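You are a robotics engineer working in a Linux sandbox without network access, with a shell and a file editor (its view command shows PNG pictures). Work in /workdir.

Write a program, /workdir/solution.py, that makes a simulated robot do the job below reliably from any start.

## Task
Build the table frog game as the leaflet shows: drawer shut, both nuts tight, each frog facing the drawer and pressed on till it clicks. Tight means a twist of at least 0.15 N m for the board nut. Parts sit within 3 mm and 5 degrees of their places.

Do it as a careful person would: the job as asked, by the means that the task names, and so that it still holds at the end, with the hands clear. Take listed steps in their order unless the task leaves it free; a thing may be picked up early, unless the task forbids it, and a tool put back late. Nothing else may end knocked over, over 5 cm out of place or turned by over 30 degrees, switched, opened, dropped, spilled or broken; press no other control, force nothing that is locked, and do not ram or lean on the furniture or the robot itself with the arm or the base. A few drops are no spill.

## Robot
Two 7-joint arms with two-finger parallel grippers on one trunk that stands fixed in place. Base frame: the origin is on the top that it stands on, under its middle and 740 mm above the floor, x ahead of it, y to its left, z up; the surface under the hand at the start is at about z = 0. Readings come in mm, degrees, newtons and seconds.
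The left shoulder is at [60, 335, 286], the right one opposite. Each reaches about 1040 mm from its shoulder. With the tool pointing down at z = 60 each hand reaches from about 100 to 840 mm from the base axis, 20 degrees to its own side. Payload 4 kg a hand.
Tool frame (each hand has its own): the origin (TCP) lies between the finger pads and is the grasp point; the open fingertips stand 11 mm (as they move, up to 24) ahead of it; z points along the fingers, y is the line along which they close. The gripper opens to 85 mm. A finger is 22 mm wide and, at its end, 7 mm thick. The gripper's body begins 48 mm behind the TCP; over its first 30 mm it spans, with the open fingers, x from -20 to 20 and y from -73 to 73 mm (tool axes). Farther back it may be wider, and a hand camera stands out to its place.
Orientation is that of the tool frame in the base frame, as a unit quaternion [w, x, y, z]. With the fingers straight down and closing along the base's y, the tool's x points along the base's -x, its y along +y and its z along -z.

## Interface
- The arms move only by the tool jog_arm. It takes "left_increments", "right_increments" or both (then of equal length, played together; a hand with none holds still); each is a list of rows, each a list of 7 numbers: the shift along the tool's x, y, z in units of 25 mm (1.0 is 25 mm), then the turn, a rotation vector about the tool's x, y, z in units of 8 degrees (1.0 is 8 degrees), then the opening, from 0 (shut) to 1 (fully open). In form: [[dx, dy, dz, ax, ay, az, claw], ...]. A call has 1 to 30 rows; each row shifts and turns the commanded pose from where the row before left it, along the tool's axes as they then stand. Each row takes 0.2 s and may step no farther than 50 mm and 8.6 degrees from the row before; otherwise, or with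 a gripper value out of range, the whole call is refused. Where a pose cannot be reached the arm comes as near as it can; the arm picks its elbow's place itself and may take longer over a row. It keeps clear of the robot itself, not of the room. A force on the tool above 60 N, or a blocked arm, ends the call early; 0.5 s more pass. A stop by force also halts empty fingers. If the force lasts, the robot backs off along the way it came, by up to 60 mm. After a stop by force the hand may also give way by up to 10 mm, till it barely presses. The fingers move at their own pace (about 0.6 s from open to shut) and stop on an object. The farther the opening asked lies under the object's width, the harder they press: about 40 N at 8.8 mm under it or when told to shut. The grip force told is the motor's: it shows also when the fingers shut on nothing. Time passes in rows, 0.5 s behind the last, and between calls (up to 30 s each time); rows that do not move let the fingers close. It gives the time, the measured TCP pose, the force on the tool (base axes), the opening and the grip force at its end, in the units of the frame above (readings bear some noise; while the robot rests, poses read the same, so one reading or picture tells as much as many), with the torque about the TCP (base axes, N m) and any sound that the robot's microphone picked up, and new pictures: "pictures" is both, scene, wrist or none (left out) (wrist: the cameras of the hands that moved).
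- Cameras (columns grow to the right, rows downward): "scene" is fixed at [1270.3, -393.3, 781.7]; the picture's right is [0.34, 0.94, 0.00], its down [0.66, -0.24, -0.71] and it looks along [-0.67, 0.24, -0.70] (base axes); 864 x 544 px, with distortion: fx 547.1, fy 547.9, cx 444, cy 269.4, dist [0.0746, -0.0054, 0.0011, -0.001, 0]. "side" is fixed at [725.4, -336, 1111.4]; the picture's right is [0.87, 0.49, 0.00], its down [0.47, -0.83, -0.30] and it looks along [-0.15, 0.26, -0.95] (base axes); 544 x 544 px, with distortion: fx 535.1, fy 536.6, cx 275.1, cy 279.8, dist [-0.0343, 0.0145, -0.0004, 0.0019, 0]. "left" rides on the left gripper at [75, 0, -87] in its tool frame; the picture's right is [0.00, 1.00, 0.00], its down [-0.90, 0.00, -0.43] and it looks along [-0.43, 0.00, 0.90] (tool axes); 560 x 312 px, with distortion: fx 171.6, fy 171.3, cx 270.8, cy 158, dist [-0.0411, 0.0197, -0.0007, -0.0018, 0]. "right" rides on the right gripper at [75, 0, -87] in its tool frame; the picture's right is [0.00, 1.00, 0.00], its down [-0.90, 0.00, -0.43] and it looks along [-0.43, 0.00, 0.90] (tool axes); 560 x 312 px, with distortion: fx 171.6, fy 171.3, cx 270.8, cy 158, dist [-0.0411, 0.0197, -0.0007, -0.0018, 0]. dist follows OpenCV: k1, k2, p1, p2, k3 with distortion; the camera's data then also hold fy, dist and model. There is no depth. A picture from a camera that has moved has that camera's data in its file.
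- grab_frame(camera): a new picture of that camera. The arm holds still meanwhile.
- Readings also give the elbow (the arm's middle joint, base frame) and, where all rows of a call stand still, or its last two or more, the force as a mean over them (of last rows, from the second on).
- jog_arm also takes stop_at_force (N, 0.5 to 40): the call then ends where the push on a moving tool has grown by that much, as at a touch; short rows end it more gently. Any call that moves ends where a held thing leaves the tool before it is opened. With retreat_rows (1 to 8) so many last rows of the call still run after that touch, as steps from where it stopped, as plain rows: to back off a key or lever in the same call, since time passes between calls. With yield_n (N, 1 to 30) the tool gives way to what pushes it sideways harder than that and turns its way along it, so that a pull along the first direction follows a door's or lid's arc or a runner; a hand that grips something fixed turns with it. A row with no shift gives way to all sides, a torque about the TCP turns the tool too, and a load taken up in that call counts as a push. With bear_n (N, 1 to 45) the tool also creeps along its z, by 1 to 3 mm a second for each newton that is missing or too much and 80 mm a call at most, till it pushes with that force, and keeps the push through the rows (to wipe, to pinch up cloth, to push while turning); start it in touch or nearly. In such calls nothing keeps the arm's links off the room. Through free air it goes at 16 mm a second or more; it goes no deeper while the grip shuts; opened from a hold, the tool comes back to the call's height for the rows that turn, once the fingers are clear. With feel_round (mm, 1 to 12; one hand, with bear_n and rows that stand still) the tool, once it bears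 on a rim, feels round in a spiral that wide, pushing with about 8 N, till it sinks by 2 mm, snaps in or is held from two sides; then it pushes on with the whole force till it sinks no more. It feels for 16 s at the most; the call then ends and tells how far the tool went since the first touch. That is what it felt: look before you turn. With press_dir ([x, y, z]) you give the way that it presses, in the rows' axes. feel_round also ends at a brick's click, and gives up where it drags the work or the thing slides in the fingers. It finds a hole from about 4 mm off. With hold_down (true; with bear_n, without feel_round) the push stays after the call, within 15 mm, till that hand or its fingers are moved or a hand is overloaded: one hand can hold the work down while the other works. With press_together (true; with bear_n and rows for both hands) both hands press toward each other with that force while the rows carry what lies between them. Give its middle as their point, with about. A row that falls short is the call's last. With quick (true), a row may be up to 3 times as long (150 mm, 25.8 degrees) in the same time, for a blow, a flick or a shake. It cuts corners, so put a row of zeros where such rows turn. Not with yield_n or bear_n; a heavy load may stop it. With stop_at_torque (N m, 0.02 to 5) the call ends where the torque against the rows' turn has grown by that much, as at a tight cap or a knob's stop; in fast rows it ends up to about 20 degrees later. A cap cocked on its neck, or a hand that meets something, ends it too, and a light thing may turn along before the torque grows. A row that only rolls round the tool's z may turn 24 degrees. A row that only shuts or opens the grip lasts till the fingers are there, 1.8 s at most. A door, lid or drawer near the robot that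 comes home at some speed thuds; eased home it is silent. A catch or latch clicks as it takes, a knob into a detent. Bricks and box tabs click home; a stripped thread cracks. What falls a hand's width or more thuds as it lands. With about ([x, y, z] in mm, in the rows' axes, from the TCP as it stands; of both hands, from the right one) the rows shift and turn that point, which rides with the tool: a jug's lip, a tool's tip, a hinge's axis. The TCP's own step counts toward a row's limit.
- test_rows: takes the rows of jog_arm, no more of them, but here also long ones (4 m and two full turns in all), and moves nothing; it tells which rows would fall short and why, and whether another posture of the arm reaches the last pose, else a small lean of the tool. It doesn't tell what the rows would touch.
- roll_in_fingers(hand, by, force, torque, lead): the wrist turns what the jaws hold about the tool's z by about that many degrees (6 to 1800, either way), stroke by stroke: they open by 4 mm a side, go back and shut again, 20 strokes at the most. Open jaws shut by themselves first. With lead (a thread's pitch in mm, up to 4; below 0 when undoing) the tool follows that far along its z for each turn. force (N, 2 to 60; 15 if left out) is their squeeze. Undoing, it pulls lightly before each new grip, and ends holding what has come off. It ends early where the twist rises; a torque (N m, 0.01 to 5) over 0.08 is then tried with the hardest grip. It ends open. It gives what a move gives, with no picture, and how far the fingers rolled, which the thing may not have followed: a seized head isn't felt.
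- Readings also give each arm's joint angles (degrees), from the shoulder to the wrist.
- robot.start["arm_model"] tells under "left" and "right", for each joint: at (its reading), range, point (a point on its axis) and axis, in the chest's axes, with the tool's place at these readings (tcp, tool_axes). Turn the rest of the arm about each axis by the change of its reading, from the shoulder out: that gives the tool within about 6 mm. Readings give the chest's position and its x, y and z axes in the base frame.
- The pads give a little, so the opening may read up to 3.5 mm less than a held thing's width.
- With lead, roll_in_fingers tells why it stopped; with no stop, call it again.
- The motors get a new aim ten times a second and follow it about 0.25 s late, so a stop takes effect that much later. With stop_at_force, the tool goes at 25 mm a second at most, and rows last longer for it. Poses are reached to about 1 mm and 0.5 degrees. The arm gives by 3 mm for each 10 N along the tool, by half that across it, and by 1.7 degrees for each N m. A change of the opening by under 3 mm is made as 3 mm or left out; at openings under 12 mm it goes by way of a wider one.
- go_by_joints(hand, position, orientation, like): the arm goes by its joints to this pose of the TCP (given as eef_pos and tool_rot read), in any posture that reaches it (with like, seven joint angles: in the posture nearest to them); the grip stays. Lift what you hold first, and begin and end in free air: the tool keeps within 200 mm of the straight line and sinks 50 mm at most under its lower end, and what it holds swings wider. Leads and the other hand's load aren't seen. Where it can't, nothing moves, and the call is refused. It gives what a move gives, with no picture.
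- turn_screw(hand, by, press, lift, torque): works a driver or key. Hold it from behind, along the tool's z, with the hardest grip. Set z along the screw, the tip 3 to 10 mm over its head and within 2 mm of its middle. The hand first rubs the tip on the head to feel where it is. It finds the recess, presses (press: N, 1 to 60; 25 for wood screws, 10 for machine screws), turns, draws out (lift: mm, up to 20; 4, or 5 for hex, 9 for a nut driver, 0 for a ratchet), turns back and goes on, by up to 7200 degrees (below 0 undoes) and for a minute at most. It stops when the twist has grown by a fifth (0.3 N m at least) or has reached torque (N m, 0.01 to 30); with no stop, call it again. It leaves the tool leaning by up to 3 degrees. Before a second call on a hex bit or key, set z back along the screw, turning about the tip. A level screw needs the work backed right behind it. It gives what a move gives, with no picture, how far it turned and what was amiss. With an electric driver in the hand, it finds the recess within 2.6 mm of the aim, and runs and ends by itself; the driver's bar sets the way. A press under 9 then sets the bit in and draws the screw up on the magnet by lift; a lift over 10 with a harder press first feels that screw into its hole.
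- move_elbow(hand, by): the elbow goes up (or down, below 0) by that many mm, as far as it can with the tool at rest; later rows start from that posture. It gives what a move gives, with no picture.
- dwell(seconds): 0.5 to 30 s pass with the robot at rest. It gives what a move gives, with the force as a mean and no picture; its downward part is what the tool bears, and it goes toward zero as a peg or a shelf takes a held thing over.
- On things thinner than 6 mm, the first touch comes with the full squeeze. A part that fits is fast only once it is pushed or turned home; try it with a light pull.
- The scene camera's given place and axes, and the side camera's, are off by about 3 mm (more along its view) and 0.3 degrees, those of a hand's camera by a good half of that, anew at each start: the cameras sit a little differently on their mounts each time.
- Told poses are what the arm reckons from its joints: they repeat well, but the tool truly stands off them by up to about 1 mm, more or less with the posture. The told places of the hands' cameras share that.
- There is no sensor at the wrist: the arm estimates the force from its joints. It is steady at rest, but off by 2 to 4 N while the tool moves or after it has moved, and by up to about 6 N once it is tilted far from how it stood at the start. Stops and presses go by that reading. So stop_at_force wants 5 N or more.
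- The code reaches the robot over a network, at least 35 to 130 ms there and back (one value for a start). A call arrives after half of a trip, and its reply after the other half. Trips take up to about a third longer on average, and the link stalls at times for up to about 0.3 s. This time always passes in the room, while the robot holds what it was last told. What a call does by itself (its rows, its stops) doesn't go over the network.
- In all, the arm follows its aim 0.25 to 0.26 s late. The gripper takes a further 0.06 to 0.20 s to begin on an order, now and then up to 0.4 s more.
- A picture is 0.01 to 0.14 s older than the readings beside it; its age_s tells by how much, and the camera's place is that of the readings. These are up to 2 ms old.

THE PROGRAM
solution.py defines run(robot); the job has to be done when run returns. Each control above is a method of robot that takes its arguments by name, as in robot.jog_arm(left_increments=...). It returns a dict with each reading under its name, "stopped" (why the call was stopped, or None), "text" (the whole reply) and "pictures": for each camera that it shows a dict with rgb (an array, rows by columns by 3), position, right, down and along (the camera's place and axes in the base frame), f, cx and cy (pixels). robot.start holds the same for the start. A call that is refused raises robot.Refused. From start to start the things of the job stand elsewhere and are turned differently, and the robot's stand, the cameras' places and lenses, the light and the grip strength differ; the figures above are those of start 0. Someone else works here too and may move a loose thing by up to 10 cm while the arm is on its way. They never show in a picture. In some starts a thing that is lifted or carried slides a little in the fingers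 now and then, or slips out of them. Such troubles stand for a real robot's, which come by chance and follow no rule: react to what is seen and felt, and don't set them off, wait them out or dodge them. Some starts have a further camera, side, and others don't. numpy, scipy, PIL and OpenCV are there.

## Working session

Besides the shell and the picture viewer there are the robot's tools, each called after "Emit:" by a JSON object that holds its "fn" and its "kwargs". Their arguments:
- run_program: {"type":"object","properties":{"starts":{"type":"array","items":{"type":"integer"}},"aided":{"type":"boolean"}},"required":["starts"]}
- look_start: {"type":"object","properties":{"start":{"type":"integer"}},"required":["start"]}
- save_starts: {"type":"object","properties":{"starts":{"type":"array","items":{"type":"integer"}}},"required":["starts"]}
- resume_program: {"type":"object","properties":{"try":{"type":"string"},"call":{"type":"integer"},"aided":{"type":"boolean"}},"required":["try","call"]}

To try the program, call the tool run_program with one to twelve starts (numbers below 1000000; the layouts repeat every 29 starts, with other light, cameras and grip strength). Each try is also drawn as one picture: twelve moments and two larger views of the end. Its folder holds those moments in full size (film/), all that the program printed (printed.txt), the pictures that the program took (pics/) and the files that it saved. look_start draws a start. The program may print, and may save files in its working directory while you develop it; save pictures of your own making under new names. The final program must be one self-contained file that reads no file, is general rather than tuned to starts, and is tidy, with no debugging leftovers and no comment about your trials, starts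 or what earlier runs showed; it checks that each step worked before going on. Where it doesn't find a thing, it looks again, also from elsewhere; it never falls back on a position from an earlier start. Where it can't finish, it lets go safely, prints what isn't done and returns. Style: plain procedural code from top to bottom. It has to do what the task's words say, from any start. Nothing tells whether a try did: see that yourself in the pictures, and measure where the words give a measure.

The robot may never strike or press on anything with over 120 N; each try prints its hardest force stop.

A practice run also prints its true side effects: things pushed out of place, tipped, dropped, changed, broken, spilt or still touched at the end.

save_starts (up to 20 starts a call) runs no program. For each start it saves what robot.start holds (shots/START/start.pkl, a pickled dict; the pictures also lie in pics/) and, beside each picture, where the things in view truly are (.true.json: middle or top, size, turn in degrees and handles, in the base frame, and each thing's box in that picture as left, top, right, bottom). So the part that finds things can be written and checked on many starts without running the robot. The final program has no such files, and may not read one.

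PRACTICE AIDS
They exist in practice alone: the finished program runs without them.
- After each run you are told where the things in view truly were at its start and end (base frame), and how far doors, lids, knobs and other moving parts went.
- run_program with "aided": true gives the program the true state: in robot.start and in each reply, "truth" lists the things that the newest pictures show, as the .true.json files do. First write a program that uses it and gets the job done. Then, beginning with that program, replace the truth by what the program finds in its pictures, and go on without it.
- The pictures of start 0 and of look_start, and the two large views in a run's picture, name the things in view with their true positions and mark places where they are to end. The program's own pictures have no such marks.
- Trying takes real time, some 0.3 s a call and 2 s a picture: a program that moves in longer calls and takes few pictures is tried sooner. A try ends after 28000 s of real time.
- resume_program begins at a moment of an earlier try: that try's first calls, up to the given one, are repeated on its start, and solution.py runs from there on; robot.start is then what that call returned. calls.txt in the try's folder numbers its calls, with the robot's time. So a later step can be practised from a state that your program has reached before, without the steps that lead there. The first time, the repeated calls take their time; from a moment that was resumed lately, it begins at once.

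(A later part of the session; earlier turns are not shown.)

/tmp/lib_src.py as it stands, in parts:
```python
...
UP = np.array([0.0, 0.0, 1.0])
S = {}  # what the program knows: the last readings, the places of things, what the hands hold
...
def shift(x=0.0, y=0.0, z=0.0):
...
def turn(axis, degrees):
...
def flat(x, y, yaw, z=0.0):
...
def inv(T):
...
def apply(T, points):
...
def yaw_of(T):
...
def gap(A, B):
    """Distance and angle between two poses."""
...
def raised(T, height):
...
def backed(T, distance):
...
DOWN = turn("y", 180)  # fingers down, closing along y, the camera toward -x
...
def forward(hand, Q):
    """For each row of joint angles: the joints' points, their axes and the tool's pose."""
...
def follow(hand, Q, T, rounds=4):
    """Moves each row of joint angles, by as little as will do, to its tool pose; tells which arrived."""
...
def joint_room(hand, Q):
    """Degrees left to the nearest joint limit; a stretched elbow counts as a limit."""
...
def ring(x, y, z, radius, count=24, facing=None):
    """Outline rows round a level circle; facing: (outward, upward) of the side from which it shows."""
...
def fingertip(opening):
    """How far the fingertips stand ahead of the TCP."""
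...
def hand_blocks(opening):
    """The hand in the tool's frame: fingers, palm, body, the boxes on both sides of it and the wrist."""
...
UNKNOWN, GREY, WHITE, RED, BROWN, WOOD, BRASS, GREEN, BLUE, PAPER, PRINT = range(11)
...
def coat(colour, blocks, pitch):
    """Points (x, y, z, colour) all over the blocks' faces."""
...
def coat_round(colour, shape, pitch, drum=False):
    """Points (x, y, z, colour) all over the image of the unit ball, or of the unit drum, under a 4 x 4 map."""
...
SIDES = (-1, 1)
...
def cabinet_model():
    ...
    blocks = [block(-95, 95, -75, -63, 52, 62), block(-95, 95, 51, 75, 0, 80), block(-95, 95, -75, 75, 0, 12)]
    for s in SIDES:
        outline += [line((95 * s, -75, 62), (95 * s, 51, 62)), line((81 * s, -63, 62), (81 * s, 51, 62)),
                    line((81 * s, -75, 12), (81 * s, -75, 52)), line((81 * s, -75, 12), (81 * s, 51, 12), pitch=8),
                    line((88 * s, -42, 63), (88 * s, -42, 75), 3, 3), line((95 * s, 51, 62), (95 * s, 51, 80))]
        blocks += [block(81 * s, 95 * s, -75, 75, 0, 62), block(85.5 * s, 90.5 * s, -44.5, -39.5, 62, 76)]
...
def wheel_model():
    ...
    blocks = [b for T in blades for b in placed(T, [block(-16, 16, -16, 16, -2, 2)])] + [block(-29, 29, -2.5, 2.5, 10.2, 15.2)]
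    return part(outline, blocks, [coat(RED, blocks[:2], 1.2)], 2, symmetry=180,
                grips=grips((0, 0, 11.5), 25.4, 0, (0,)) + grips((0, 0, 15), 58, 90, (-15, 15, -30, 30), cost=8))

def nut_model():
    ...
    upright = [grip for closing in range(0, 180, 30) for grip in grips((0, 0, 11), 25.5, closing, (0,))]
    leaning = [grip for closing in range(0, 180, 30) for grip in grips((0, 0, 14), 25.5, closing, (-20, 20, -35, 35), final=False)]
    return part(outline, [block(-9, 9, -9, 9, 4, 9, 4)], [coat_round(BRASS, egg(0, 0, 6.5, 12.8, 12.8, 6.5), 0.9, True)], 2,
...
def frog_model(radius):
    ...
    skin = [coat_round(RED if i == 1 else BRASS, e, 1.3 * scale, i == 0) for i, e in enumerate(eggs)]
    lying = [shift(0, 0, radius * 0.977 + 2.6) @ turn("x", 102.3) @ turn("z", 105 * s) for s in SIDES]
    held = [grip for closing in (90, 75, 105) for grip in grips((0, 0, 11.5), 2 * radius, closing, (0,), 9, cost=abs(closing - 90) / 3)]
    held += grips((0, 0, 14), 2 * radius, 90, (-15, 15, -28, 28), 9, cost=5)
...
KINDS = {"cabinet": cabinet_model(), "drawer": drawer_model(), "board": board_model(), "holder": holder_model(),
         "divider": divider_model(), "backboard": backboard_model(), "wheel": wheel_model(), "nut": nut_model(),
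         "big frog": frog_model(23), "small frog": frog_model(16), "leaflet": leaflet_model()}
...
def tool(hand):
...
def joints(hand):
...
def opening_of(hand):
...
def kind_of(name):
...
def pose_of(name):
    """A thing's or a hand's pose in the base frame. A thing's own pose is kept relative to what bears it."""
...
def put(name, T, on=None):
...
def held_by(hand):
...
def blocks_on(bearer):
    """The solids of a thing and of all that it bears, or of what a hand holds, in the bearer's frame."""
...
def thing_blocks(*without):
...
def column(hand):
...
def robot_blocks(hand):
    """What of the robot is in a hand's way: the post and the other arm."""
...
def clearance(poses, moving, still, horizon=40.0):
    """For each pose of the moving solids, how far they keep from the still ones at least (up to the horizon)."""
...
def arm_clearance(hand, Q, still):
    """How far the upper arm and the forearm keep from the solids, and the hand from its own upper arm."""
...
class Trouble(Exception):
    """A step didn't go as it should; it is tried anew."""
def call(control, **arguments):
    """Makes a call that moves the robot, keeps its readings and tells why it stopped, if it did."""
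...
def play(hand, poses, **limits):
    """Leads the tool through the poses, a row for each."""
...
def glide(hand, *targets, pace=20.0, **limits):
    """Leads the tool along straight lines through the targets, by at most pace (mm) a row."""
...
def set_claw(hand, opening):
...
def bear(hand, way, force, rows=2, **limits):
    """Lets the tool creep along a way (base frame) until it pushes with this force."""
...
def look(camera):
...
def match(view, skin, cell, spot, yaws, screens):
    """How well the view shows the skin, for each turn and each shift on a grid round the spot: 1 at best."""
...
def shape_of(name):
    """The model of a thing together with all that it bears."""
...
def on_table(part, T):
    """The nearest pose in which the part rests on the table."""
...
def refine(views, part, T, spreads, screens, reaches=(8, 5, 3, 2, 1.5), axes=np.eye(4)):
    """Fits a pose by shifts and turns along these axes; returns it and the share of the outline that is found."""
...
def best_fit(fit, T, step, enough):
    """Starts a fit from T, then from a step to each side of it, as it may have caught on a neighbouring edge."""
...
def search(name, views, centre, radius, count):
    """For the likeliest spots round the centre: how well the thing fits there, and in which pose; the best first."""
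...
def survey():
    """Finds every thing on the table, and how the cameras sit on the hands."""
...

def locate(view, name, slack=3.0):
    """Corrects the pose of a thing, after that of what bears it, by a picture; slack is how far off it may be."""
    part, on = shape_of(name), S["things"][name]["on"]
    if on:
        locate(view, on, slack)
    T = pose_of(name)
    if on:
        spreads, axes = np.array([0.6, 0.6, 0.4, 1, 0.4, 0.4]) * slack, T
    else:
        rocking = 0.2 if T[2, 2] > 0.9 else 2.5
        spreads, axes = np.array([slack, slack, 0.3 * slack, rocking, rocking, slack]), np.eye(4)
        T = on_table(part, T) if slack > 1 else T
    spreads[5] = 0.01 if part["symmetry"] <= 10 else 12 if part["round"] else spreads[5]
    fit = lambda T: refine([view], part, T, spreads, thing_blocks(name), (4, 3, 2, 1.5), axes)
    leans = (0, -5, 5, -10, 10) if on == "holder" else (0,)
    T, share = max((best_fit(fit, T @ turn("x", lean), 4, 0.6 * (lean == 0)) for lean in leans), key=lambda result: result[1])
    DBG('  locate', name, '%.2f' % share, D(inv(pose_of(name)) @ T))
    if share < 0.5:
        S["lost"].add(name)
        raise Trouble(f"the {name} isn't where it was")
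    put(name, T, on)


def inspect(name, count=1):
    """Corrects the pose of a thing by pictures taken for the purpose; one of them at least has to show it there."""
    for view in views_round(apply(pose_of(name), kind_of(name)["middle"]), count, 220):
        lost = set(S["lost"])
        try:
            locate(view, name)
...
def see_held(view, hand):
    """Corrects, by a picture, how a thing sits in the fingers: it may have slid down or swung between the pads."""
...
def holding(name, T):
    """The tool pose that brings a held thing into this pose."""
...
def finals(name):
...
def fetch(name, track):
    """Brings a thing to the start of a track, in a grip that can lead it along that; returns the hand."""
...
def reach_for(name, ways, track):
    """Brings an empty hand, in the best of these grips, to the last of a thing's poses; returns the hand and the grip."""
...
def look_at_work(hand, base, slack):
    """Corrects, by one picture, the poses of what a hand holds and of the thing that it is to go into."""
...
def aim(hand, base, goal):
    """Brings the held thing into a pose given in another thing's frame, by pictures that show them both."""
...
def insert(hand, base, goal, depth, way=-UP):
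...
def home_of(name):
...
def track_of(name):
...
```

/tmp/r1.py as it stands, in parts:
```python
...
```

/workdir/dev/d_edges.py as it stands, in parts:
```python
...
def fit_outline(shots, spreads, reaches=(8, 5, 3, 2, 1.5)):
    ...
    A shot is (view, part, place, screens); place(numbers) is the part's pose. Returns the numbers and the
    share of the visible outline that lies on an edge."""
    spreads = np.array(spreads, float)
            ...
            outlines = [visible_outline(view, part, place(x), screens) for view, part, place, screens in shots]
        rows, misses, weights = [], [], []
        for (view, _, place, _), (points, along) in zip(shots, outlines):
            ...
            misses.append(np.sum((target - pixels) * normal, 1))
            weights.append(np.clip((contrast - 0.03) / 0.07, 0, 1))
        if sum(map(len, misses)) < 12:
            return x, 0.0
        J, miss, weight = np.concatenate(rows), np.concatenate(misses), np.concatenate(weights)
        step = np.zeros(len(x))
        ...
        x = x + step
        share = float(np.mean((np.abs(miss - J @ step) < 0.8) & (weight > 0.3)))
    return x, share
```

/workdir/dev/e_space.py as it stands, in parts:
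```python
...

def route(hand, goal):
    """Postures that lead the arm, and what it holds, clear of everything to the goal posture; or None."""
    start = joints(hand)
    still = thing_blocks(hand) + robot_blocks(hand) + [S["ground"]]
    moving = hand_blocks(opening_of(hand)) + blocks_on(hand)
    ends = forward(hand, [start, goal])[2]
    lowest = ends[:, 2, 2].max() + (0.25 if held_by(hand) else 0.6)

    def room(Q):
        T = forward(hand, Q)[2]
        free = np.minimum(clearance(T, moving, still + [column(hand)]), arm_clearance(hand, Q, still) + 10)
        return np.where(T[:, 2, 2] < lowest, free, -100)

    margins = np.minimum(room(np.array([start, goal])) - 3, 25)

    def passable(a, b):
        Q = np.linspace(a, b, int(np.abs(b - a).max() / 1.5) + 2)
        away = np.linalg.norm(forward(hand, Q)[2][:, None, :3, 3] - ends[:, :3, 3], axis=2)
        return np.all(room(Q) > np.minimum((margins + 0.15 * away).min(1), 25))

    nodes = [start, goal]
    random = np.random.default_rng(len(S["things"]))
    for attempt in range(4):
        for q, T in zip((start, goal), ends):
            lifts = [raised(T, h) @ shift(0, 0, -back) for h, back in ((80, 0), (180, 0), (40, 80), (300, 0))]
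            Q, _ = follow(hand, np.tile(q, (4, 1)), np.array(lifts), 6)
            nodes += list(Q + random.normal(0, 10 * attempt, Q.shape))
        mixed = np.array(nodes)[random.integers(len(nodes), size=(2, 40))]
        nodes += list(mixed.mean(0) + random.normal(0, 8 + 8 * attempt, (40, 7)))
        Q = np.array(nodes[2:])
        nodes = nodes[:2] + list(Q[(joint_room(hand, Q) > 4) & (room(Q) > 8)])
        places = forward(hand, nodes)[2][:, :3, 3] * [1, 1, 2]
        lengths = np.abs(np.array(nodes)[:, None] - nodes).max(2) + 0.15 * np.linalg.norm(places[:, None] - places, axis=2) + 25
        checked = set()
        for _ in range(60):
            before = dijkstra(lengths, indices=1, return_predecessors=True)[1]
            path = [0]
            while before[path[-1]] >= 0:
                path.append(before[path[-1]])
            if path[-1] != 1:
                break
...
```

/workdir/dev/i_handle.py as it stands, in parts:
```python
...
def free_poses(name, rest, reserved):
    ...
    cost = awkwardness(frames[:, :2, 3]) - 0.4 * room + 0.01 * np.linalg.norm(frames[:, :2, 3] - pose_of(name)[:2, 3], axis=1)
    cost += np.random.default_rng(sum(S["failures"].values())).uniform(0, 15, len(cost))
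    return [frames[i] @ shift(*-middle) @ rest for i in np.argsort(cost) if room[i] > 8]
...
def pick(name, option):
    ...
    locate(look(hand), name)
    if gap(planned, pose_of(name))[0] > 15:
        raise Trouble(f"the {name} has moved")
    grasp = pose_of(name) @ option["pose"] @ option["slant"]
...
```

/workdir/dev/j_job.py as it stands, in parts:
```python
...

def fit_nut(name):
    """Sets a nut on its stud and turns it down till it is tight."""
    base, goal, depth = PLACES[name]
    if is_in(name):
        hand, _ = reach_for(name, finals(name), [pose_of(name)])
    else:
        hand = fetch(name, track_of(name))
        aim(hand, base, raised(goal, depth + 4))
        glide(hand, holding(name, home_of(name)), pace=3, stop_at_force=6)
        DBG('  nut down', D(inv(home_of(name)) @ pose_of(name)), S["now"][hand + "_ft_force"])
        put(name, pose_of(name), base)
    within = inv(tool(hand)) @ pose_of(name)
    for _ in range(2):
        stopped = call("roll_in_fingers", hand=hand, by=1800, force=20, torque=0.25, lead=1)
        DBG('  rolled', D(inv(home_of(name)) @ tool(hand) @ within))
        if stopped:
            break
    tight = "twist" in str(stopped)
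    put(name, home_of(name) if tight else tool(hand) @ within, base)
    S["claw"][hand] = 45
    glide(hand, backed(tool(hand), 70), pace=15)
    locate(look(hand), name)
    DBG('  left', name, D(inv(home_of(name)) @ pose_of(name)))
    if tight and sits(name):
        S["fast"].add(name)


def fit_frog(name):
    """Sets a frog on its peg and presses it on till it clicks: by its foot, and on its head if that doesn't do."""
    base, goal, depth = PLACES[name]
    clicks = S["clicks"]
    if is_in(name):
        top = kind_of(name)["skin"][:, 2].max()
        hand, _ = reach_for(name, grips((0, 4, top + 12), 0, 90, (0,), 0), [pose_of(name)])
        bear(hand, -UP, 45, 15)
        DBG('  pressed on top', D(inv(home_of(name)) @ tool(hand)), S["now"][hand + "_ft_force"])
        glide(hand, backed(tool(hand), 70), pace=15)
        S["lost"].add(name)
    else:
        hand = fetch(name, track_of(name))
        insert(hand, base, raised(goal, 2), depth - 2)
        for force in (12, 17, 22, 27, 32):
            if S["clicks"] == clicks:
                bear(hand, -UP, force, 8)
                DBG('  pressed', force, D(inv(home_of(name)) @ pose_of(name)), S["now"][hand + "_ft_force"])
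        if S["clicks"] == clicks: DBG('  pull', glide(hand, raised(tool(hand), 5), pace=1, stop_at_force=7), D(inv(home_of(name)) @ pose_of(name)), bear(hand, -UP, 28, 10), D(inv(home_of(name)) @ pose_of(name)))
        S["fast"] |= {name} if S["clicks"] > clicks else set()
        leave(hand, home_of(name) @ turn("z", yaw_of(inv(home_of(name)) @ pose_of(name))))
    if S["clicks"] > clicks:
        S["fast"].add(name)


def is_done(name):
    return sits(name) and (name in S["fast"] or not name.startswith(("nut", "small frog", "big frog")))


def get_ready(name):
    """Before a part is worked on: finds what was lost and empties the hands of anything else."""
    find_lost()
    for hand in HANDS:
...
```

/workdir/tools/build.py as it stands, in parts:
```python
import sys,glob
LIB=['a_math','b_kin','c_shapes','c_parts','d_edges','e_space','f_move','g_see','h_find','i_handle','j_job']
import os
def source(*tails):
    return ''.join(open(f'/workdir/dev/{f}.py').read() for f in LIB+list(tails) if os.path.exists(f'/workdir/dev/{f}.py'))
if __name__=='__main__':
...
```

View /workdir/v/m.png

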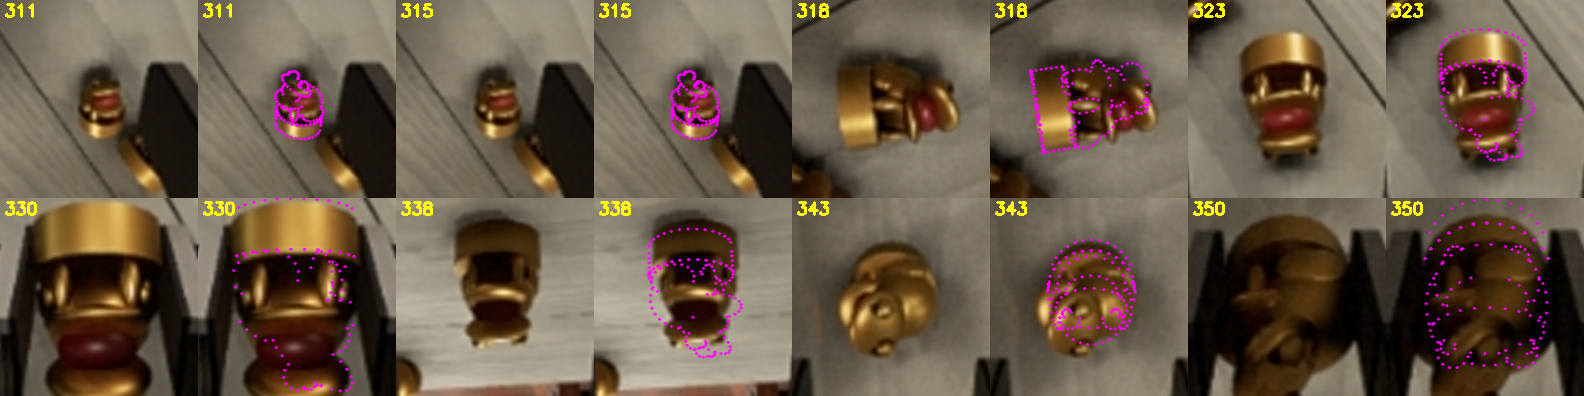

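```bash
cd /workdir && cat > /tmp/r2.py <<'E'
exec(open('/workdir/tools/lib.py').read())
from scipy.spatial import ConvexHull
for k in ('small frog','big frog'):
    p=KINDS[k]; r=p['eggs'][0][0,0]
    vol=[np.pi*r*r*12]+[abs(np.linalg.det(e[:3,:3]))*4.19 for e in p['eggs'][1:]]
    com=np.average([e[:3,3] for e in p['eggs']],0,vol); print(k,com)
    pts=np.vstack([ring(0,0,0,r,200)[:,:3],ring(0,0,12,r,200)[:,:3]]+[coat_round(0,e,0.5)[:,:3] for e in p['eggs'][1:]]); pts=pts[ConvexHull(pts).vertices]
    for roll in range(0,181,15):
        best=[]
        tl=np.arange(60,181,0.5); H=[-apply(turn('x',t)@turn('z',roll),pts-com)[:,2].min() for t in tl]; H=np.array(H)
        for i in range(1,len(tl)-1):
            if H[i]<=H[max(0,i-6):i+7].min(): best.append('tilt %.1f com %.2f origin %.2f'%(tl[i],H[i],-apply(turn('x',tl[i])@turn('z',roll),pts)[:,2].min()))
        print('  roll',roll,best)
E
python3 /tmp/r2.py
```

```text
small frog [-0.   -0.22 16.57]
  roll 0 ['tilt 84.5 com 17.29 origin 15.93']
  roll 15 ['tilt 85.0 com 17.17 origin 15.94']
  roll 30 ['tilt 86.5 com 16.80 origin 15.98']
  roll 45 ['tilt 89.0 com 16.22 origin 16.09']
  roll 60 ['tilt 94.0 com 15.56 origin 16.83']
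  roll 75 ['tilt 98.0 com 15.15 origin 17.51']
  roll 90 ['tilt 101.0 com 14.88 origin 18.04', 'tilt 176.0 com 25.97 origin 42.50']
  roll 105 ['tilt 107.0 com 15.53 origin 20.32', 'tilt 177.0 com 25.83 origin 42.37']
  roll 120 ['tilt 88.0 com 16.81 origin 16.12', 'tilt 112.5 com 16.19 origin 22.42', 'tilt 177.5 com 25.73 origin 42.28']
  roll 135 ['tilt 87.0 com 17.13 origin 16.11', 'tilt 116.0 com 16.16 origin 23.28', 'tilt 177.5 com 25.67 origin 42.22']
  roll 150 ['tilt 89.0 com 16.54 origin 16.06', 'tilt 104.5 com 16.26 origin 20.22']
  roll 165 ['tilt 93.0 com 15.96 origin 16.61', 'tilt 129.0 com 17.08 origin 27.34']
  roll 180 ['tilt 92.5 com 16.05 origin 16.55', 'tilt 133.5 com 17.14 origin 28.38']
big frog [ 0.   -0.37 21.6 ]
  roll 0 ['tilt 84.0 com 24.91 origin 23.02']
  roll 15 ['tilt 84.5 com 24.74 origin 23.02']
  roll 30 ['tilt 86.0 com 24.20 origin 23.01']
  roll 45 ['tilt 88.5 com 23.30 origin 22.99']
  roll 60 ['tilt 94.0 com 22.14 origin 23.83']
  roll 75 ['tilt 98.0 com 21.34 origin 24.44']
  roll 90 ['tilt 101.0 com 20.81 origin 24.94', 'tilt 176.0 com 34.31 origin 55.85']
  roll 105 ['tilt 107.0 com 21.46 origin 27.68', 'tilt 177.0 com 34.10 origin 55.67']
  roll 120 ['tilt 112.5 com 22.13 origin 30.23', 'tilt 177.5 com 33.97 origin 55.54']
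  roll 135 ['tilt 116.5 com 21.92 origin 31.33', 'tilt 177.5 com 33.87 origin 55.44']
  roll 150 ['tilt 105.0 com 22.65 origin 27.93', 'tilt 123.5 com 22.49 origin 34.14', 'tilt 177.5 com 33.77 origin 55.33']
  roll 165 ['tilt 93.0 com 22.83 origin 23.60', 'tilt 129.0 com 22.69 origin 36.00']
  roll 180 ['tilt 92.5 com 22.98 origin 23.56', 'tilt 133.5 com 22.58 origin 37.19']
```

```bash
cd /workdir && cp -r dev /tmp/dev_bak2 && python3 - <<'E'
def sub(f,a,b,n=1):
    p=f'/workdir/dev/{f}.py'; s=open(p).read(); assert s.count(a)>=1,(f,a); open(p,'w').write(s.replace(a,b) if n==0 else s.replace(a,b,n))
open('/workdir/tools/ed.py','w').write('''
def sub(f,a,b,n=1):
    p=f'/workdir/dev/{f}.py'; s=open(p).read(); assert s.count(a)>=1,(f,a); open(p,'w').write(s.replace(a,b) if n==0 else s.replace(a,b,n))
def redef(f,name,text):
    import re
    p=f'/workdir/dev/{f}.py'; s=open(p).read(); m=re.search(r'^def %s\\(.*?(?=\\n\\n\\n|\\Z)'%name,s,re.S|re.M); assert m,(f,name)
    tail=s[m.end():]; open(p,'w').write(s[:m.start()]+text.strip('\\n')+(tail if tail else '\\n') if text.strip() else s[:m.start()]+tail.lstrip('\\n'))
''')
exec(open('/workdir/tools/ed.py').read())
sub('d_edges','''    share of the visible outline that lies on an edge."""''','''    share of the visible outline that lies on an edge; it is low too if the edges that run one way are missing."""''')
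sub('d_edges',"rows, misses, weights = [], [], []","rows, misses, weights, ways = [], [], [], []")
sub('d_edges',"            weights.append(np.clip((contrast - 0.03) / 0.07, 0, 1))\n","            weights.append(np.clip((contrast - 0.03) / 0.07, 0, 1))\n            ways.append(np.abs(along).argmax(1))\n")
sub('d_edges',"J, miss, weight = np.concatenate(rows), np.concatenate(misses), np.concatenate(weights)","J, miss, weight, way = map(np.concatenate, (rows, misses, weights, ways))")
sub('d_edges',"        share = float(np.mean((np.abs(miss - J @ step) < 0.8) & (weight > 0.3)))\n","""        found = (np.abs(miss - J @ step) < 0.8) & (weight > 0.3)
        share = min([found.mean()] + [found[way == i].mean() + 0.2 for i in (0, 1) if np.sum(way == i) >= 8])
        S['groups'] = (found.mean(), [(np.sum(way == i), round(float(found[way == i].mean()), 2) if np.any(way == i) else 0) for i in (0, 1)])
""")
redef('e_space','route','''
def route(hand, goal):
    """Postures that lead the arm, and what it holds, clear of everything to the goal posture; or None.

    A tree of free ways grows from either end, upward first and then at random, until the two meet."""
    still = thing_blocks(hand) + robot_blocks(hand) + [S["ground"]]
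    moving = hand_blocks(opening_of(hand)) + blocks_on(hand)
    roots = np.array([joints(hand), goal])
    ends = forward(hand, roots)[2]
    heavy = held_by(hand) and kind_of(held_by(hand))["cell"] > 5.5
    lowest = ends[:, 2, 2].max() + (0.25 if heavy else 0.6)

    def room(Q):
        T = forward(hand, Q)[2]
        free = np.minimum(clearance(T, moving, still + [column(hand)]), arm_clearance(hand, Q, still) + 10)
        return np.where((T[:, 2, 2] < lowest) & (joint_room(hand, Q) > 1), free, -100)

    def free_share(a, b):
        for pitch in (8, 1.5):
            Q = np.linspace(a, b, int(np.abs(b - a).max() / pitch) + 2)
            away = np.linalg.norm(forward(hand, Q)[2][:, None, :3, 3] - ends[:, :3, 3], axis=2)
            free = room(Q) > np.minimum((margins + 0.15 * away).min(1), margin)
            if not free.all():
                return (free.argmin() - 1) / (len(Q) - 1)
        return 1

    def nearest(tree, q):
        return sorted(tree, key=lambda path: np.linalg.norm((path[-1] - q) * [1, 1, 0.7, 0.8, 0.4, 0.4, 0.2]))

    margins = np.minimum(room(roots) - 3, 25)
    trees = [[[root]] for root in roots]
    for i in range(900):
        mine, theirs, margin = trees[i % 2], trees[1 - i % 2], max(10, 25 - i / 20)
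        q = mine[-1 if i < 8 else RANDOM.integers(len(mine))][-1]
        if i < 8 or RANDOM.random() < 0.5:
            step = np.array([0, 0, 0, 90.0 * (i > 1)]) if i < 8 else RANDOM.normal([0, 0, 0, 50], [90, 90, 40, 70])
            T = forward(hand, q)[2][0]
            target = follow(hand, q, shift(*step[[0, 1, 3]]) @ T @ turn("z", step[2]), 6)[0][0]
        else:
            target = q + RANDOM.random() * (theirs[RANDOM.integers(len(theirs))][-1] - q) + RANDOM.normal(0, 18, 7)
        path = nearest(mine, target)[0]
        share = free_share(path[-1], target)
        if share < 1:
            target = path[-1] + 0.8 * share * (target - path[-1])
            if share <= 0 or free_share(path[-1], target) < 1:
                continue
        mine.append(path + [target])
        for rest in nearest(theirs, target)[:4 if i < 8 else 1]:
            if free_share(target, rest[-1]) == 1:
                path, way = (mine[-1] + rest[::-1])[::-1 if i % 2 else 1], []
                while len(path) > 1:
                    path = path[next(j for j in range(len(path) - 1, 0, -1) if j == 1 or free_share(path[0], path[j]) == 1):]
                    way.append(path[0])
                S['tries'] = i
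                return way
    return None
''')
sub('a_math','S = {}','RANDOM = np.random.default_rng(0)\nS = {}')
sub('i_handle','np.random.default_rng(sum(S["failures"].values())).uniform','RANDOM.uniform')
E
cat >> /tmp/r1.py <<'E'
    for k in range(5):
        t=time.time(); w=route(h,g['put']); print(S.get('tries'),w and (len(w),int(np.abs(np.diff([joints(h)]+w,axis=0)).max(1).sum())),'%.1f'%(time.time()-t),end='; ')
    print()
E
python3 /tmp/r1.py | grep ";"
```

```text
132 (4, 190) 1.2; 173 (3, 177) 1.5; 32 (4, 175) 0.3; 90 (4, 201) 0.8; 70 (3, 190) 0.7; 
21 (4, 117) 0.2; 22 (2, 81) 0.2; 48 (3, 69) 0.4; 23 (3, 88) 0.2; 41 (3, 77) 0.4; 
5 (3, 240) 0.2; 5 (3, 240) 0.2; 5 (3, 240) 0.2; 5 (3, 240) 0.2; 5 (3, 240) 0.2; 
```

```bash
cd /workdir && cat > /tmp/e1.py <<'E'
exec(open('/workdir/tools/ed.py').read())
sub('c_parts','''    lying = [shift(0, 0, radius * 0.977 + 2.6) @ turn("x", 102.3) @ turn("z", 105 * s) for s in SIDES]
''','')
sub('c_parts','''    for s in SIDES:
        for out, z, roll in ((2, 15.8, 45), (2, 15.8, 57), (3, 8, 80), (3, 8, 102), (3, 8, 124)):
            held += grips(apply(turn("z", -15 * s), (out * s, 0, z)), 2 * radius, -15 * s, (0,), 18, roll * s, final=False)
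    return part(outline, blocks, skin, 2.7 * scale, eggs=eggs, round=True, rests=[np.eye(4)] + lying, grips=held)''',
'''    rests = [np.eye(4)]
    for spun, tilt in ((0, 85), (52, 91), (-52, 91), (145, 97), (-145, 97), (180, 93), (105, 102.3), (-105, 102.3)):
        rests += [shift(0, 0, radius * np.sin(np.radians(tilt)) + max(0, 0.21 * (tilt - 90))) @ turn("x", tilt) @ turn("z", spun)]
        for out, z, roll in ((2, 15.8, 45), (2, 15.8, 57), (3, 8, 80), (3, 8, 102), (3, 8, 124), (4, 6, 145)):
            held += grips(apply(turn("z", 90 - spun), (out, 0, z)), 2 * radius, 90 - spun, (0,), 18, roll, final=False)
    return part(outline, blocks, skin, 2.7 * scale, eggs=eggs, round=True, rests=rests, grips=held)''')
sub('c_parts','''    leaning = [grip for closing in range(0, 180, 30) for grip in grips((0, 0, 14), 25.5, closing, (-20, 20, -35, 35), final=False)]''',
'''    leaning = [grip for closing in range(0, 180, 30) for z, lean in ((14, 20), (15, 35), (16, 50))
               for grip in grips((0, 0, z), 25.5, closing, (-lean, lean), final=False)]''')
sub('c_parts','''    return part(outline, blocks, [coat(RED, blocks[:2], 1.2)], 2, symmetry=180,
                grips=grips((0, 0, 11.5), 25.4, 0, (0,)) + grips((0, 0, 15), 58, 90, (-15, 15, -30, 30), cost=8))''',
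'''    held = grips((0, 0, 11.5), 25.4, 0, (0,)) + grips((0, 0, 15), 58, 90, (-15, 15, -30, 30), cost=8)
    held += grips((0, 0, 15.5), 25.4, 0, (-20, 20, -35, 35, -50, 50), final=False) + grips((0, 0, 16), 58, 90, (-45, 45), cost=8, final=False)
    return part(outline, blocks, [coat(RED, blocks[:2], 1.2)], 2, symmetry=180, grips=held)''')
redef('i_handle','locate','''
def locate(view, name, slack=3.0):
    """Corrects the pose of a thing, after that of what bears it, by a picture; slack is how far off it may be."""
    part, on = shape_of(name), S["things"][name]["on"]
    if on:
        locate(view, on, slack)
    T, screens = pose_of(name), thing_blocks(name)
    starts = [T]
    if on == "holder":
        starts += [T @ turn("x", lean) for lean in (-5, 5, -10, 10)]
    if part["round"]:
        starts += [T @ turn("z", spun) for spun in range(30, 360, 30)]
    if on:
        spreads, axes = np.array([0.6, 0.6, 0.4, 1, 0.4, 0.4]) * slack, T
    else:
        rocking = 0.2 if T[2, 2] > 0.9 else 2.5
        spreads, axes = np.array([slack, slack, 0.3 * slack, rocking, rocking, slack]), np.eye(4)
        starts = [on_table(part, start) for start in starts] if slack > 1 else starts
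    spreads[5] = 0.01 if part["symmetry"] <= 10 else 12 if part["round"] and T[2, 2] > 0.9 else spreads[5]
    fit = lambda T: refine([view], part, T, spreads, screens, (4, 3, 2, 1.5), axes)
    fits = [best_fit(fit, starts[0], 4, 0.7)] + [fit(start) for start in starts[1:]]
    T, share = fits[np.argmax([share + 0.04 * (i == 0) for i, (_, share) in enumerate(fits)])]
    DBG('  locate', name, '%.2f' % share, D(inv(pose_of(name)) @ T), 'others %.2f' % max([f[1] for f in fits if gap(f[0], T)[1] > 20] + [0]) if part["round"] else '')
    if share < 0.5:
        S["lost"].add(name)
        raise Trouble(f"the {name} isn't where it was")
    put(name, T, on)
''')
E
python3 /tmp/e1.py; cat > tools/replay.py <<'E'
exec(open('/workdir/tools/lib.py').read())
import re
def DBG(*a): out.append(' '.join(str(x) for x in a).strip())
for run in sys.argv[2:]:
    calls={}
    for l in open(rundir(run)+'/log.txt'):
        m=re.match(r'\s*([\d.]+) c(\d+)\s+(locate|held) (.*?) ([\d.]+) \[',l)
        if m: calls.setdefault(int(m[2]),[]).append((m[3],m[4],float(m[5])))
    for c,items in calls.items():
        if not os.path.exists(rundir(run)+'/v%04d.pkl'%c): continue
        v=restore(run,c); out=[]
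        try:
            if items[0][0]=='held': see_held(v,v['camera'])
            if items[-1][0]=='locate': locate(v,items[-1][1])
        except Trouble: pass
        for o,i in zip(out,items):
            new=float(re.search(r' ([\d.]+) \[',o)[1])
            if eval(sys.argv[1]): print(run,c,o,'old',i[2])
E
(python3 tools/replay.py "new<0.62 or 'others' in o" 20_0 20_2 20_3 20_6 > /tmp/o1.txt 2>&1 &); python3 tools/replay.py "new<0.62 or 'others' in o" 20_4 20_7 20_9 20_20 > /tmp/o2.txt 2>&1; sleep 8; cat /tmp/o1.txt /tmp/o2.txt
```

```text
20_0 88 locate small frog 1 0.79 [0.47 0.34 1.92 | 0.50 -0.60 -0.09] others 0.61 old 0.79
20_0 103 locate small frog 1 0.72 [-0.27 -0.11 0.15 | -0.01 -0.01 0.22] others 0.62 old 0.7
20_0 311 locate small frog 1 0.79 [-0.56 -0.22 0.06 | -0.01 -0.00 0.70] others 0.64 old 0.79
20_0 336 locate small frog 1 0.79 [-0.08 0.28 0.59 | -1.23 0.00 8.94] others 0.61 old 0.79
20_0 346 locate small frog 1 0.84 [-0.16 -0.44 0.33 | 0.00 -0.14 -3.78] others 0.73 old 0.7
20_0 356 locate small frog 1 0.80 [-0.70 -0.03 0.49 | -0.09 -0.31 -2.27] others 0.67 old 0.71
20_0 366 locate small frog 1 0.87 [-0.73 -0.15 0.41 | -0.74 -0.23 -2.91] others 0.69 old 0.7
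20_2 77 locate small frog 1 0.76 [0.33 -0.12 -0.20 | 0.01 -0.87 0.35] others 0.53 old 0.77
20_2 92 locate small frog 1 0.76 [-0.82 -0.01 0.30 | -0.01 -0.01 -1.74] others 0.58 old 0.76
20_2 344 locate small frog 1 0.71 [-1.54 0.83 -0.03 | -0.02 0.01 2.00] others 0.61 old 0.71
20_2 371 locate small frog 1 0.68 [0.51 0.31 0.37 | -0.38 0.09 -1.58] others 0.61 old 0.68
20_2 382 locate small frog 1 0.72 [0.01 -0.05 -0.00 | 0.16 -0.18 0.58] others 0.61 old 0.64
20_2 386 locate small frog 2 0.75 [-0.53 0.69 -0.45 | 1.14 -0.46 -0.61] others 0.58 old 0.76
20_3 277 locate nut 2 0.50 [-4.28 0.17 -0.11 | -0.27 -0.00 0.00] old 0.5
20_4 273 locate small frog 1 0.88 [-0.48 -1.00 -0.31 | -0.91 0.78 0.10] others 0.72 old 0.88
20_4 287 locate small frog 1 0.83 [-0.23 0.06 -0.49 | -0.43 0.13 -0.52] others 0.69 old 0.82
20_4 292 locate small frog 1 0.80 [0.48 1.18 2.46 | 0.68 -0.34 0.31] others 0.62 old 0.78
20_4 307 locate small frog 1 0.17 [-126.83 27.31 21.83 | -14.36 13.50 -103.76] others 0.12 old 0.18
20_4 323 locate small frog 1 0.62 [-3.46 1.76 -0.82 | 1.76 -0.75 -0.21] others 0.57 old 0.6
20_4 333 held small frog 1 0.55 [-2.92 1.03 0.38 | 1.01 -0.79 0.03] old 0.55
20_4 338 locate small frog 1 0.78 [4.60 -2.93 -0.75 | 0.00 0.00 81.64] others 0.61 old 0.5
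20_4 343 locate small frog 1 0.79 [0.47 0.57 0.48 | -0.01 0.00 90.74] others 0.61 old 0.57
20_4 350 held small frog 1 0.38 [-0.04 -0.39 -4.43 | -1.34 0.00 -0.66] old 0.39
20_4 353 held small frog 1 0.42 [-0.02 -0.73 -5.56 | -3.35 -0.04 0.43] old 0.44
20_4 355 held small frog 1 0.43 [0.24 0.16 -12.07 | 1.86 0.08 2.09] old 0.4
20_4 359 held small frog 1 0.43 [0.21 -0.09 -5.51 | -2.21 0.04 -1.81] old 0.43
20_4 369 locate small frog 1 0.82 [0.07 0.50 0.52 | -0.30 0.72 90.10] others 0.60 old 0.54
20_4 379 locate small frog 1 0.86 [-0.29 -1.32 0.24 | 0.42 0.23 105.62] others 0.63 old 0.56
20_4 389 locate small frog 1 0.64 [2.19 1.29 0.05 | -0.47 0.25 122.14] others 0.64 old 0.54
20_7 69 locate small frog 2 0.79 [0.43 -0.17 -0.48 | -0.37 -0.79 -0.21] others 0.64 old 0.79
20_7 85 locate small frog 2 0.77 [-0.32 0.18 -0.40 | -0.61 0.77 -0.20] others 0.65 old 0.77
20_7 231 locate cabinet 0.35 [-0.63 1.49 0.69 | 0.18 -0.05 -7.73] old 0.71
20_7 255 locate cabinet 0.51 [-0.71 1.00 0.54 | 0.06 0.06 -0.11] old 0.52
20_9 109 locate cabinet 0.61 [1.10 0.88 -0.82 | -0.06 -0.11 -0.51] old 0.61
20_20 212 locate nut 1 0.08 [-0.11 -4.05 0.11 | 0.00 -0.00 -0.00] old 0.11
20_20 269 locate nut 2 0.55 [0.87 -2.61 0.14 | -0.38 0.02 -0.00] old 0.55
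20_20 279 locate small frog 1 0.75 [1.69 2.00 0.74 | -0.52 -1.25 0.27] others 0.58 old 0.75
20_20 295 locate small frog 1 0.81 [-1.25 0.11 0.27 | 0.00 0.00 2.05] others 0.76 old 0.81
20_20 299 locate small frog 1 0.74 [0.18 0.95 -0.06 | -0.01 -0.01 1.88] others 0.62 old 0.74
20_20 320 locate small frog 1 0.70 [0.32 -0.31 0.24 | -1.02 0.14 -0.71] others 0.59 old 0.7
20_20 325 locate small frog 2 0.64 [0.16 -0.27 0.06 | -0.42 -0.03 5.39] others 0.56 old 0.61
20_20 335 held small frog 2 0.59 [-4.60 1.15 2.90 | 0.33 0.40 -0.03] old 0.59
20_20 340 locate small frog 2 0.77 [-0.24 -0.65 0.08 | -0.19 0.26 0.14] others 0.66 old 0.79
20_20 343 locate small frog 2 0.77 [0.29 0.42 1.39 | 0.98 -0.13 -0.41] others 0.59 old 0.76
```

```bash
cd /workdir && tools/lg.sh 20 20 "checkpoint board" 16; cat > /tmp/r3.py <<'E'
exec(open('/workdir/tools/lib.py').read())
vs=[V('20_4','v%04d'%c) for c in (315,318)]; restore('20_4',318)
print([int(n[1:]) for n in names('20_4','v03')][:12])
t=time.time()
for r in search('small frog 1',vs,np.array([189,-216,14.]),110,3): print('%.2f %.2f %.2f'%(r[0],r[2],r[3]),P(r[1]),r[1][2,:3])
print(time.time()-t)
E
python3 /tmp/r3.py; python3 tools/vw.py 20_20 3 1 "nut 1" 198-216
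```

```text
 433.5 c196 == checkpoint board cpu 36 pics 63
 433.5 c196 fetch nut 1 24 12 ['54', '55', '55']
 433.5 c196 pick nut 1 ('nut 1', 'left', 4) 54 [5.8 -152.0 -0.2 | yaw 0.0 tilt 0.0] [5.8 -152.0 25.9 | yaw -120.0 tilt 0.0]
 447.1 c201   locate nut 1 0.97 [0.06 -0.23 0.09 | -0.00 0.00 0.00]
 452.6 c205   grasp [-0.45 -0.27 0.22 | -0.11 0.20 -0.00] opening 0.0 of 25.5 32.5
 455.5 c207 TROUBLE nut 1 the fingers didn't get hold of the nut 1
 466.0 c212   locate nut 1 0.11 [-3.82 0.14 0.10 | 0.00 -0.00 -0.00]
 466.0 c212   locate nut 1 0.08 [-0.11 -4.05 0.11 | 0.00 -0.00 -0.00]
 475.2 c216   far nut 1 1.34 0.74 0.97 [-5.0 -205.6 -0.2 | yaw 0.0 tilt 0.0]
 483.9 c220   near nut 1 1.36 0.78 0.97 [-5.0 -205.7 -0.3 | yaw 0.0 tilt 0.0]
 483.9 c220 fetch nut 1 24 9 ['53', '54', '56']
 483.9 c220 pick nut 1 ('nut 1', 'left', 11) 53 [-5.0 -205.7 -0.3 | yaw 0.0 tilt 0.0] [-5.0 -205.7 25.7 | yaw 150.0 tilt 0.0]
 488.2 c223   locate nut 1 0.95 [-0.31 0.02 0.26 | 0.00 0.00 0.00]
 493.8 c227   grasp [0.40 0.05 -0.70 | -0.19 0.17 -0.20] opening 25.9 of 25.5 44.6
 496.9 c230   held nut 1 0.91 [0.33 -0.23 -0.78 | 0.13 0.40 -0.00]
 501.2 c233   held nut 1 0.81 [0.31 -0.29 -0.96 | 0.15 0.57 -0.00]Traceback (most recent call last):
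  File "/tmp/r3.py", line 2, in <module>
    vs=[V('20_4','v%04d'%c) for c in (315,318)]; restore('20_4',318)
        ~^^^^^^^^^^^^^^^^^^
  File "<string>", line 18, in V
FileNotFoundError: [Errno 2] No such file or directory: '/workdir/runs/020_start4/v0315.pkl'
```

View /workdir/v/m.png

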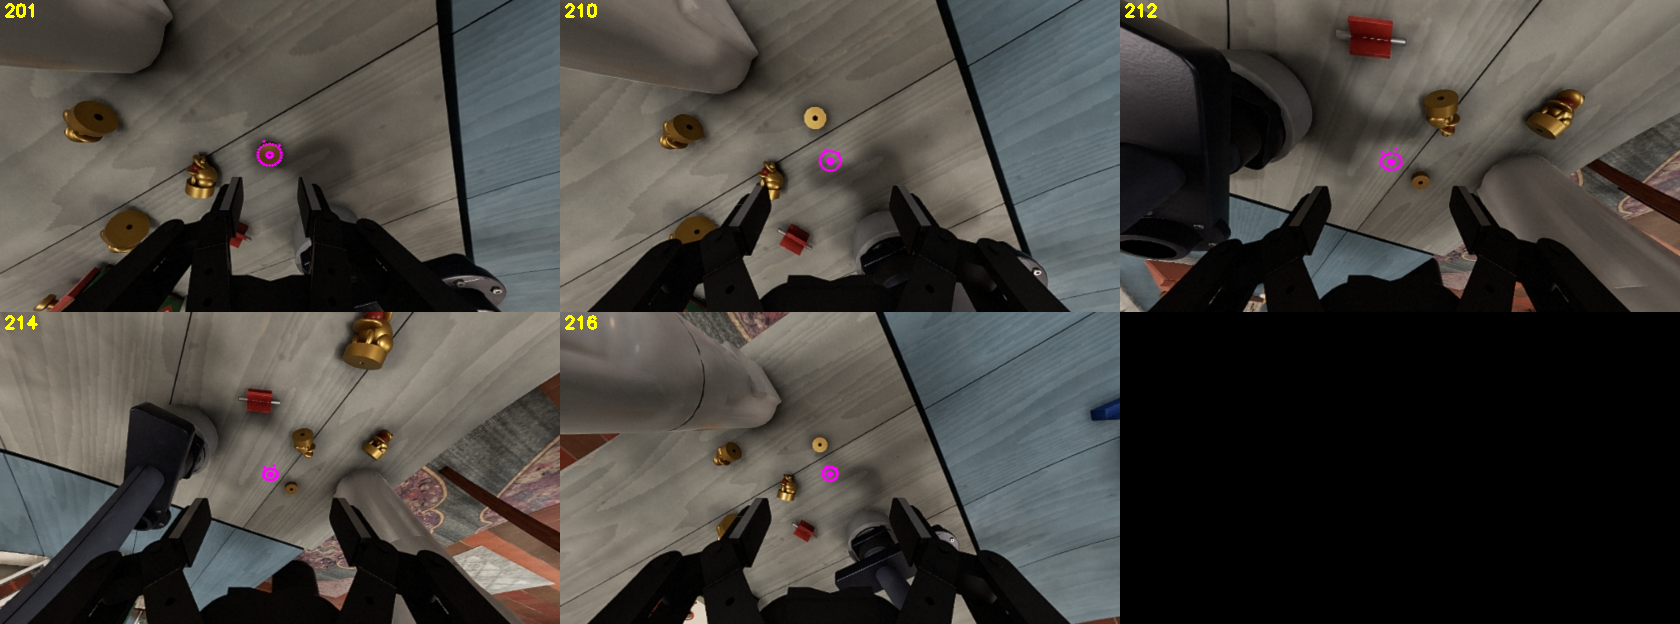

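```bash
cd /workdir && sed -i 's/(315,318)/(316,318)/' /tmp/r3.py; ls runs/020_start4/v031*; python3 /tmp/r3.py
```

```text
runs/020_start4/v0311.pkl
runs/020_start4/v0316.pkl
runs/020_start4/v0318.pkl
[305, 307, 309, 311, 316, 318, 323, 330, 333, 338, 343, 350]
1.09 0.74 0.72 [189.5 -214.5 16.5 | yaw -112.3 tilt 87.5] [-0.02 -1.   -0.04]
0.9401075839996338
```

```bash
cd /workdir && cat > /tmp/e2.py <<'E'
exec(open('/workdir/tools/ed.py').read())
sub('i_handle','''    if gap(planned, pose_of(name))[0] > 15:
''','''    if max(gap(planned, pose_of(name))) > 15:
''')
redef('j_job','fit_nut','''
def fit_nut(name):
    """Sets a nut on its stud and turns it down till it is tight."""
    base, goal, depth = PLACES[name]
    if is_in(name):
        hand, _ = reach_for(name, finals(name), [raised(home_of(name), 3.5)])
    else:
        hand = fetch(name, track_of(name))
        aim(hand, base, raised(goal, depth + 4))
        glide(hand, holding(name, home_of(name)), pace=3, stop_at_force=6)
        DBG('  nut down', D(inv(home_of(name)) @ pose_of(name)), S["now"][hand + "_ft_force"])
        look_at_work(hand, base, 1)
        put(name, raised(home_of(name), depth), base)
    height = finals(name)[0]["pose"][2, 3] + 3.5
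    S["claw"][hand] = 38
    for _ in range(5):
        stopped = call("roll_in_fingers", hand=hand, by=1800, force=20, torque=0.25, lead=1)
        DBG('  rolled', D(inv(home_of(name) @ shift(0, 0, height)) @ tool(hand) @ DOWN), opening_of(hand))
        if stopped:
            break
        glide(hand, home_of(name) @ flat(0, 0, yaw_of(inv(home_of(name)) @ tool(hand) @ DOWN), height) @ DOWN, pace=2)
    if "twist" in str(stopped):
        put(name, home_of(name), base)
        S["fast"].add(name)
    glide(hand, backed(tool(hand), 70), pace=15)
    locate(look(hand), name)
    DBG('  left', name, D(inv(home_of(name)) @ pose_of(name)))
''')
redef('j_job','fit_frog','''
def fit_frog(name):
    """Sets a frog on its peg, then takes it by its haunches and presses on its foot till it clicks."""
    base, goal, depth = PLACES[name]
    clicks = S["clicks"]
    presses = kind_of(name)["presses"]
    if is_in(name):
        hand, _ = reach_for(name, presses, [home_of(name)])
    else:
        hand = fetch(name, track_of(name))
        insert(hand, base, raised(goal, 2), depth - 2)
        put(name, pose_of(name), base)
        set_claw(hand, presses[0]["gape"])
        glide(hand, raised(tool(hand), 11.5), pace=4)
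    set_claw(hand, 0)
    DBG('  haunches', D(inv(home_of(name) @ presses[0]["pose"]) @ tool(hand)), opening_of(hand), presses[0]["width"])
    for force in (12, 18, 24, 30, 37, 45, 45):
        if S["clicks"] == clicks:
            bear(hand, -UP, force, 8)
            DBG('  pressed', force, (inv(home_of(name)) @ tool(hand) @ shift(0, 0, fingertip(opening_of(hand))))[:3, 3], S["now"][hand + "_ft_force"], opening_of(hand))
    if S["clicks"] == clicks:
        T = tool(hand)
        play(hand, [shift(*(0.5 + i / 15) * np.array([np.cos(i * 0.8), np.sin(i * 0.8), 0])) @ T for i in range(30)], bear_n=45)
        DBG('  wiggled', (inv(home_of(name)) @ tool(hand) @ shift(0, 0, fingertip(opening_of(hand))))[:3, 3], S["now"][hand + "_ft_force"], opening_of(hand))
    if S["clicks"] > clicks:
        S["fast"].add(name)
    look(hand)
    set_claw(hand, presses[0]["gape"])
    glide(hand, backed(tool(hand), 70), pace=15)
    locate(look(hand), name)
    DBG('  left', name, D(inv(home_of(name)) @ pose_of(name)))
''')
sub('c_parts','''    return part(outline, blocks, skin, 2.7 * scale, eggs=eggs, round=True, rests=rests, grips=held)''',
'''    presses = grips((0, 0, 23), 41.6 * scale, 90, (0,), 14)
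    return part(outline, blocks, skin, 2.7 * scale, eggs=eggs, round=True, rests=rests, grips=held, presses=presses)''')
E
python3 /tmp/e2.py; cat > dev/t10.py <<'E'


def run(robot):
    dev_begin(robot)
    survey(); checkpoint('survey')
    for name, step in (('backboard', lower_in), ('small frog 1', fit_frog), ('big frog', fit_frog), ('small frog 2', fit_frog)):
        for _ in range(3):
            try:
                get_ready(name); step(name); checkpoint(name); break
            except Trouble as t: DBG('TROUBLE', name, t)
    true_report()
E
python3 tools/build.py x_dbg t8 t10; (timeout 500 python3 /tmp/t14.py 1 5 8 9 > /tmp/o1.txt 2>&1 &) ; timeout 500 python3 /tmp/t14.py 11 14 23 > /tmp/o2.txt 2>&1; sleep 8; cat /tmp/o1.txt /tmp/o2.txt
```

```text
   0.0 c0 workplace [375.0 -100.0 0.0 | yaw 165.0 tilt 0.0] move [] 27
    11 3.4s dra:S72 div:41 div:58 boa:12 nut:28 nut:45 sma:S62 sma:S61 big:S68 whe:S85 bac:23
   0.0 c0 workplace [400.0 -100.0 0.0 | yaw 15.0 tilt 0.0] move [] 29
    14 3.1s dra:79 div:37 div:56 boa:17 nut:34 nut:29 sma:S35 sma:S65 big:89 whe:Sinf bac:15
   0.0 c0 workplace [525.0 -200.0 0.0 | yaw -60.0 tilt 0.0] move [] 40
    23 2.7s dra:S90 div:45 div:67 boa:14 nut:29 nut:30 sma:S69 sma:S32 big:S69 whe:S57 bac:31
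```

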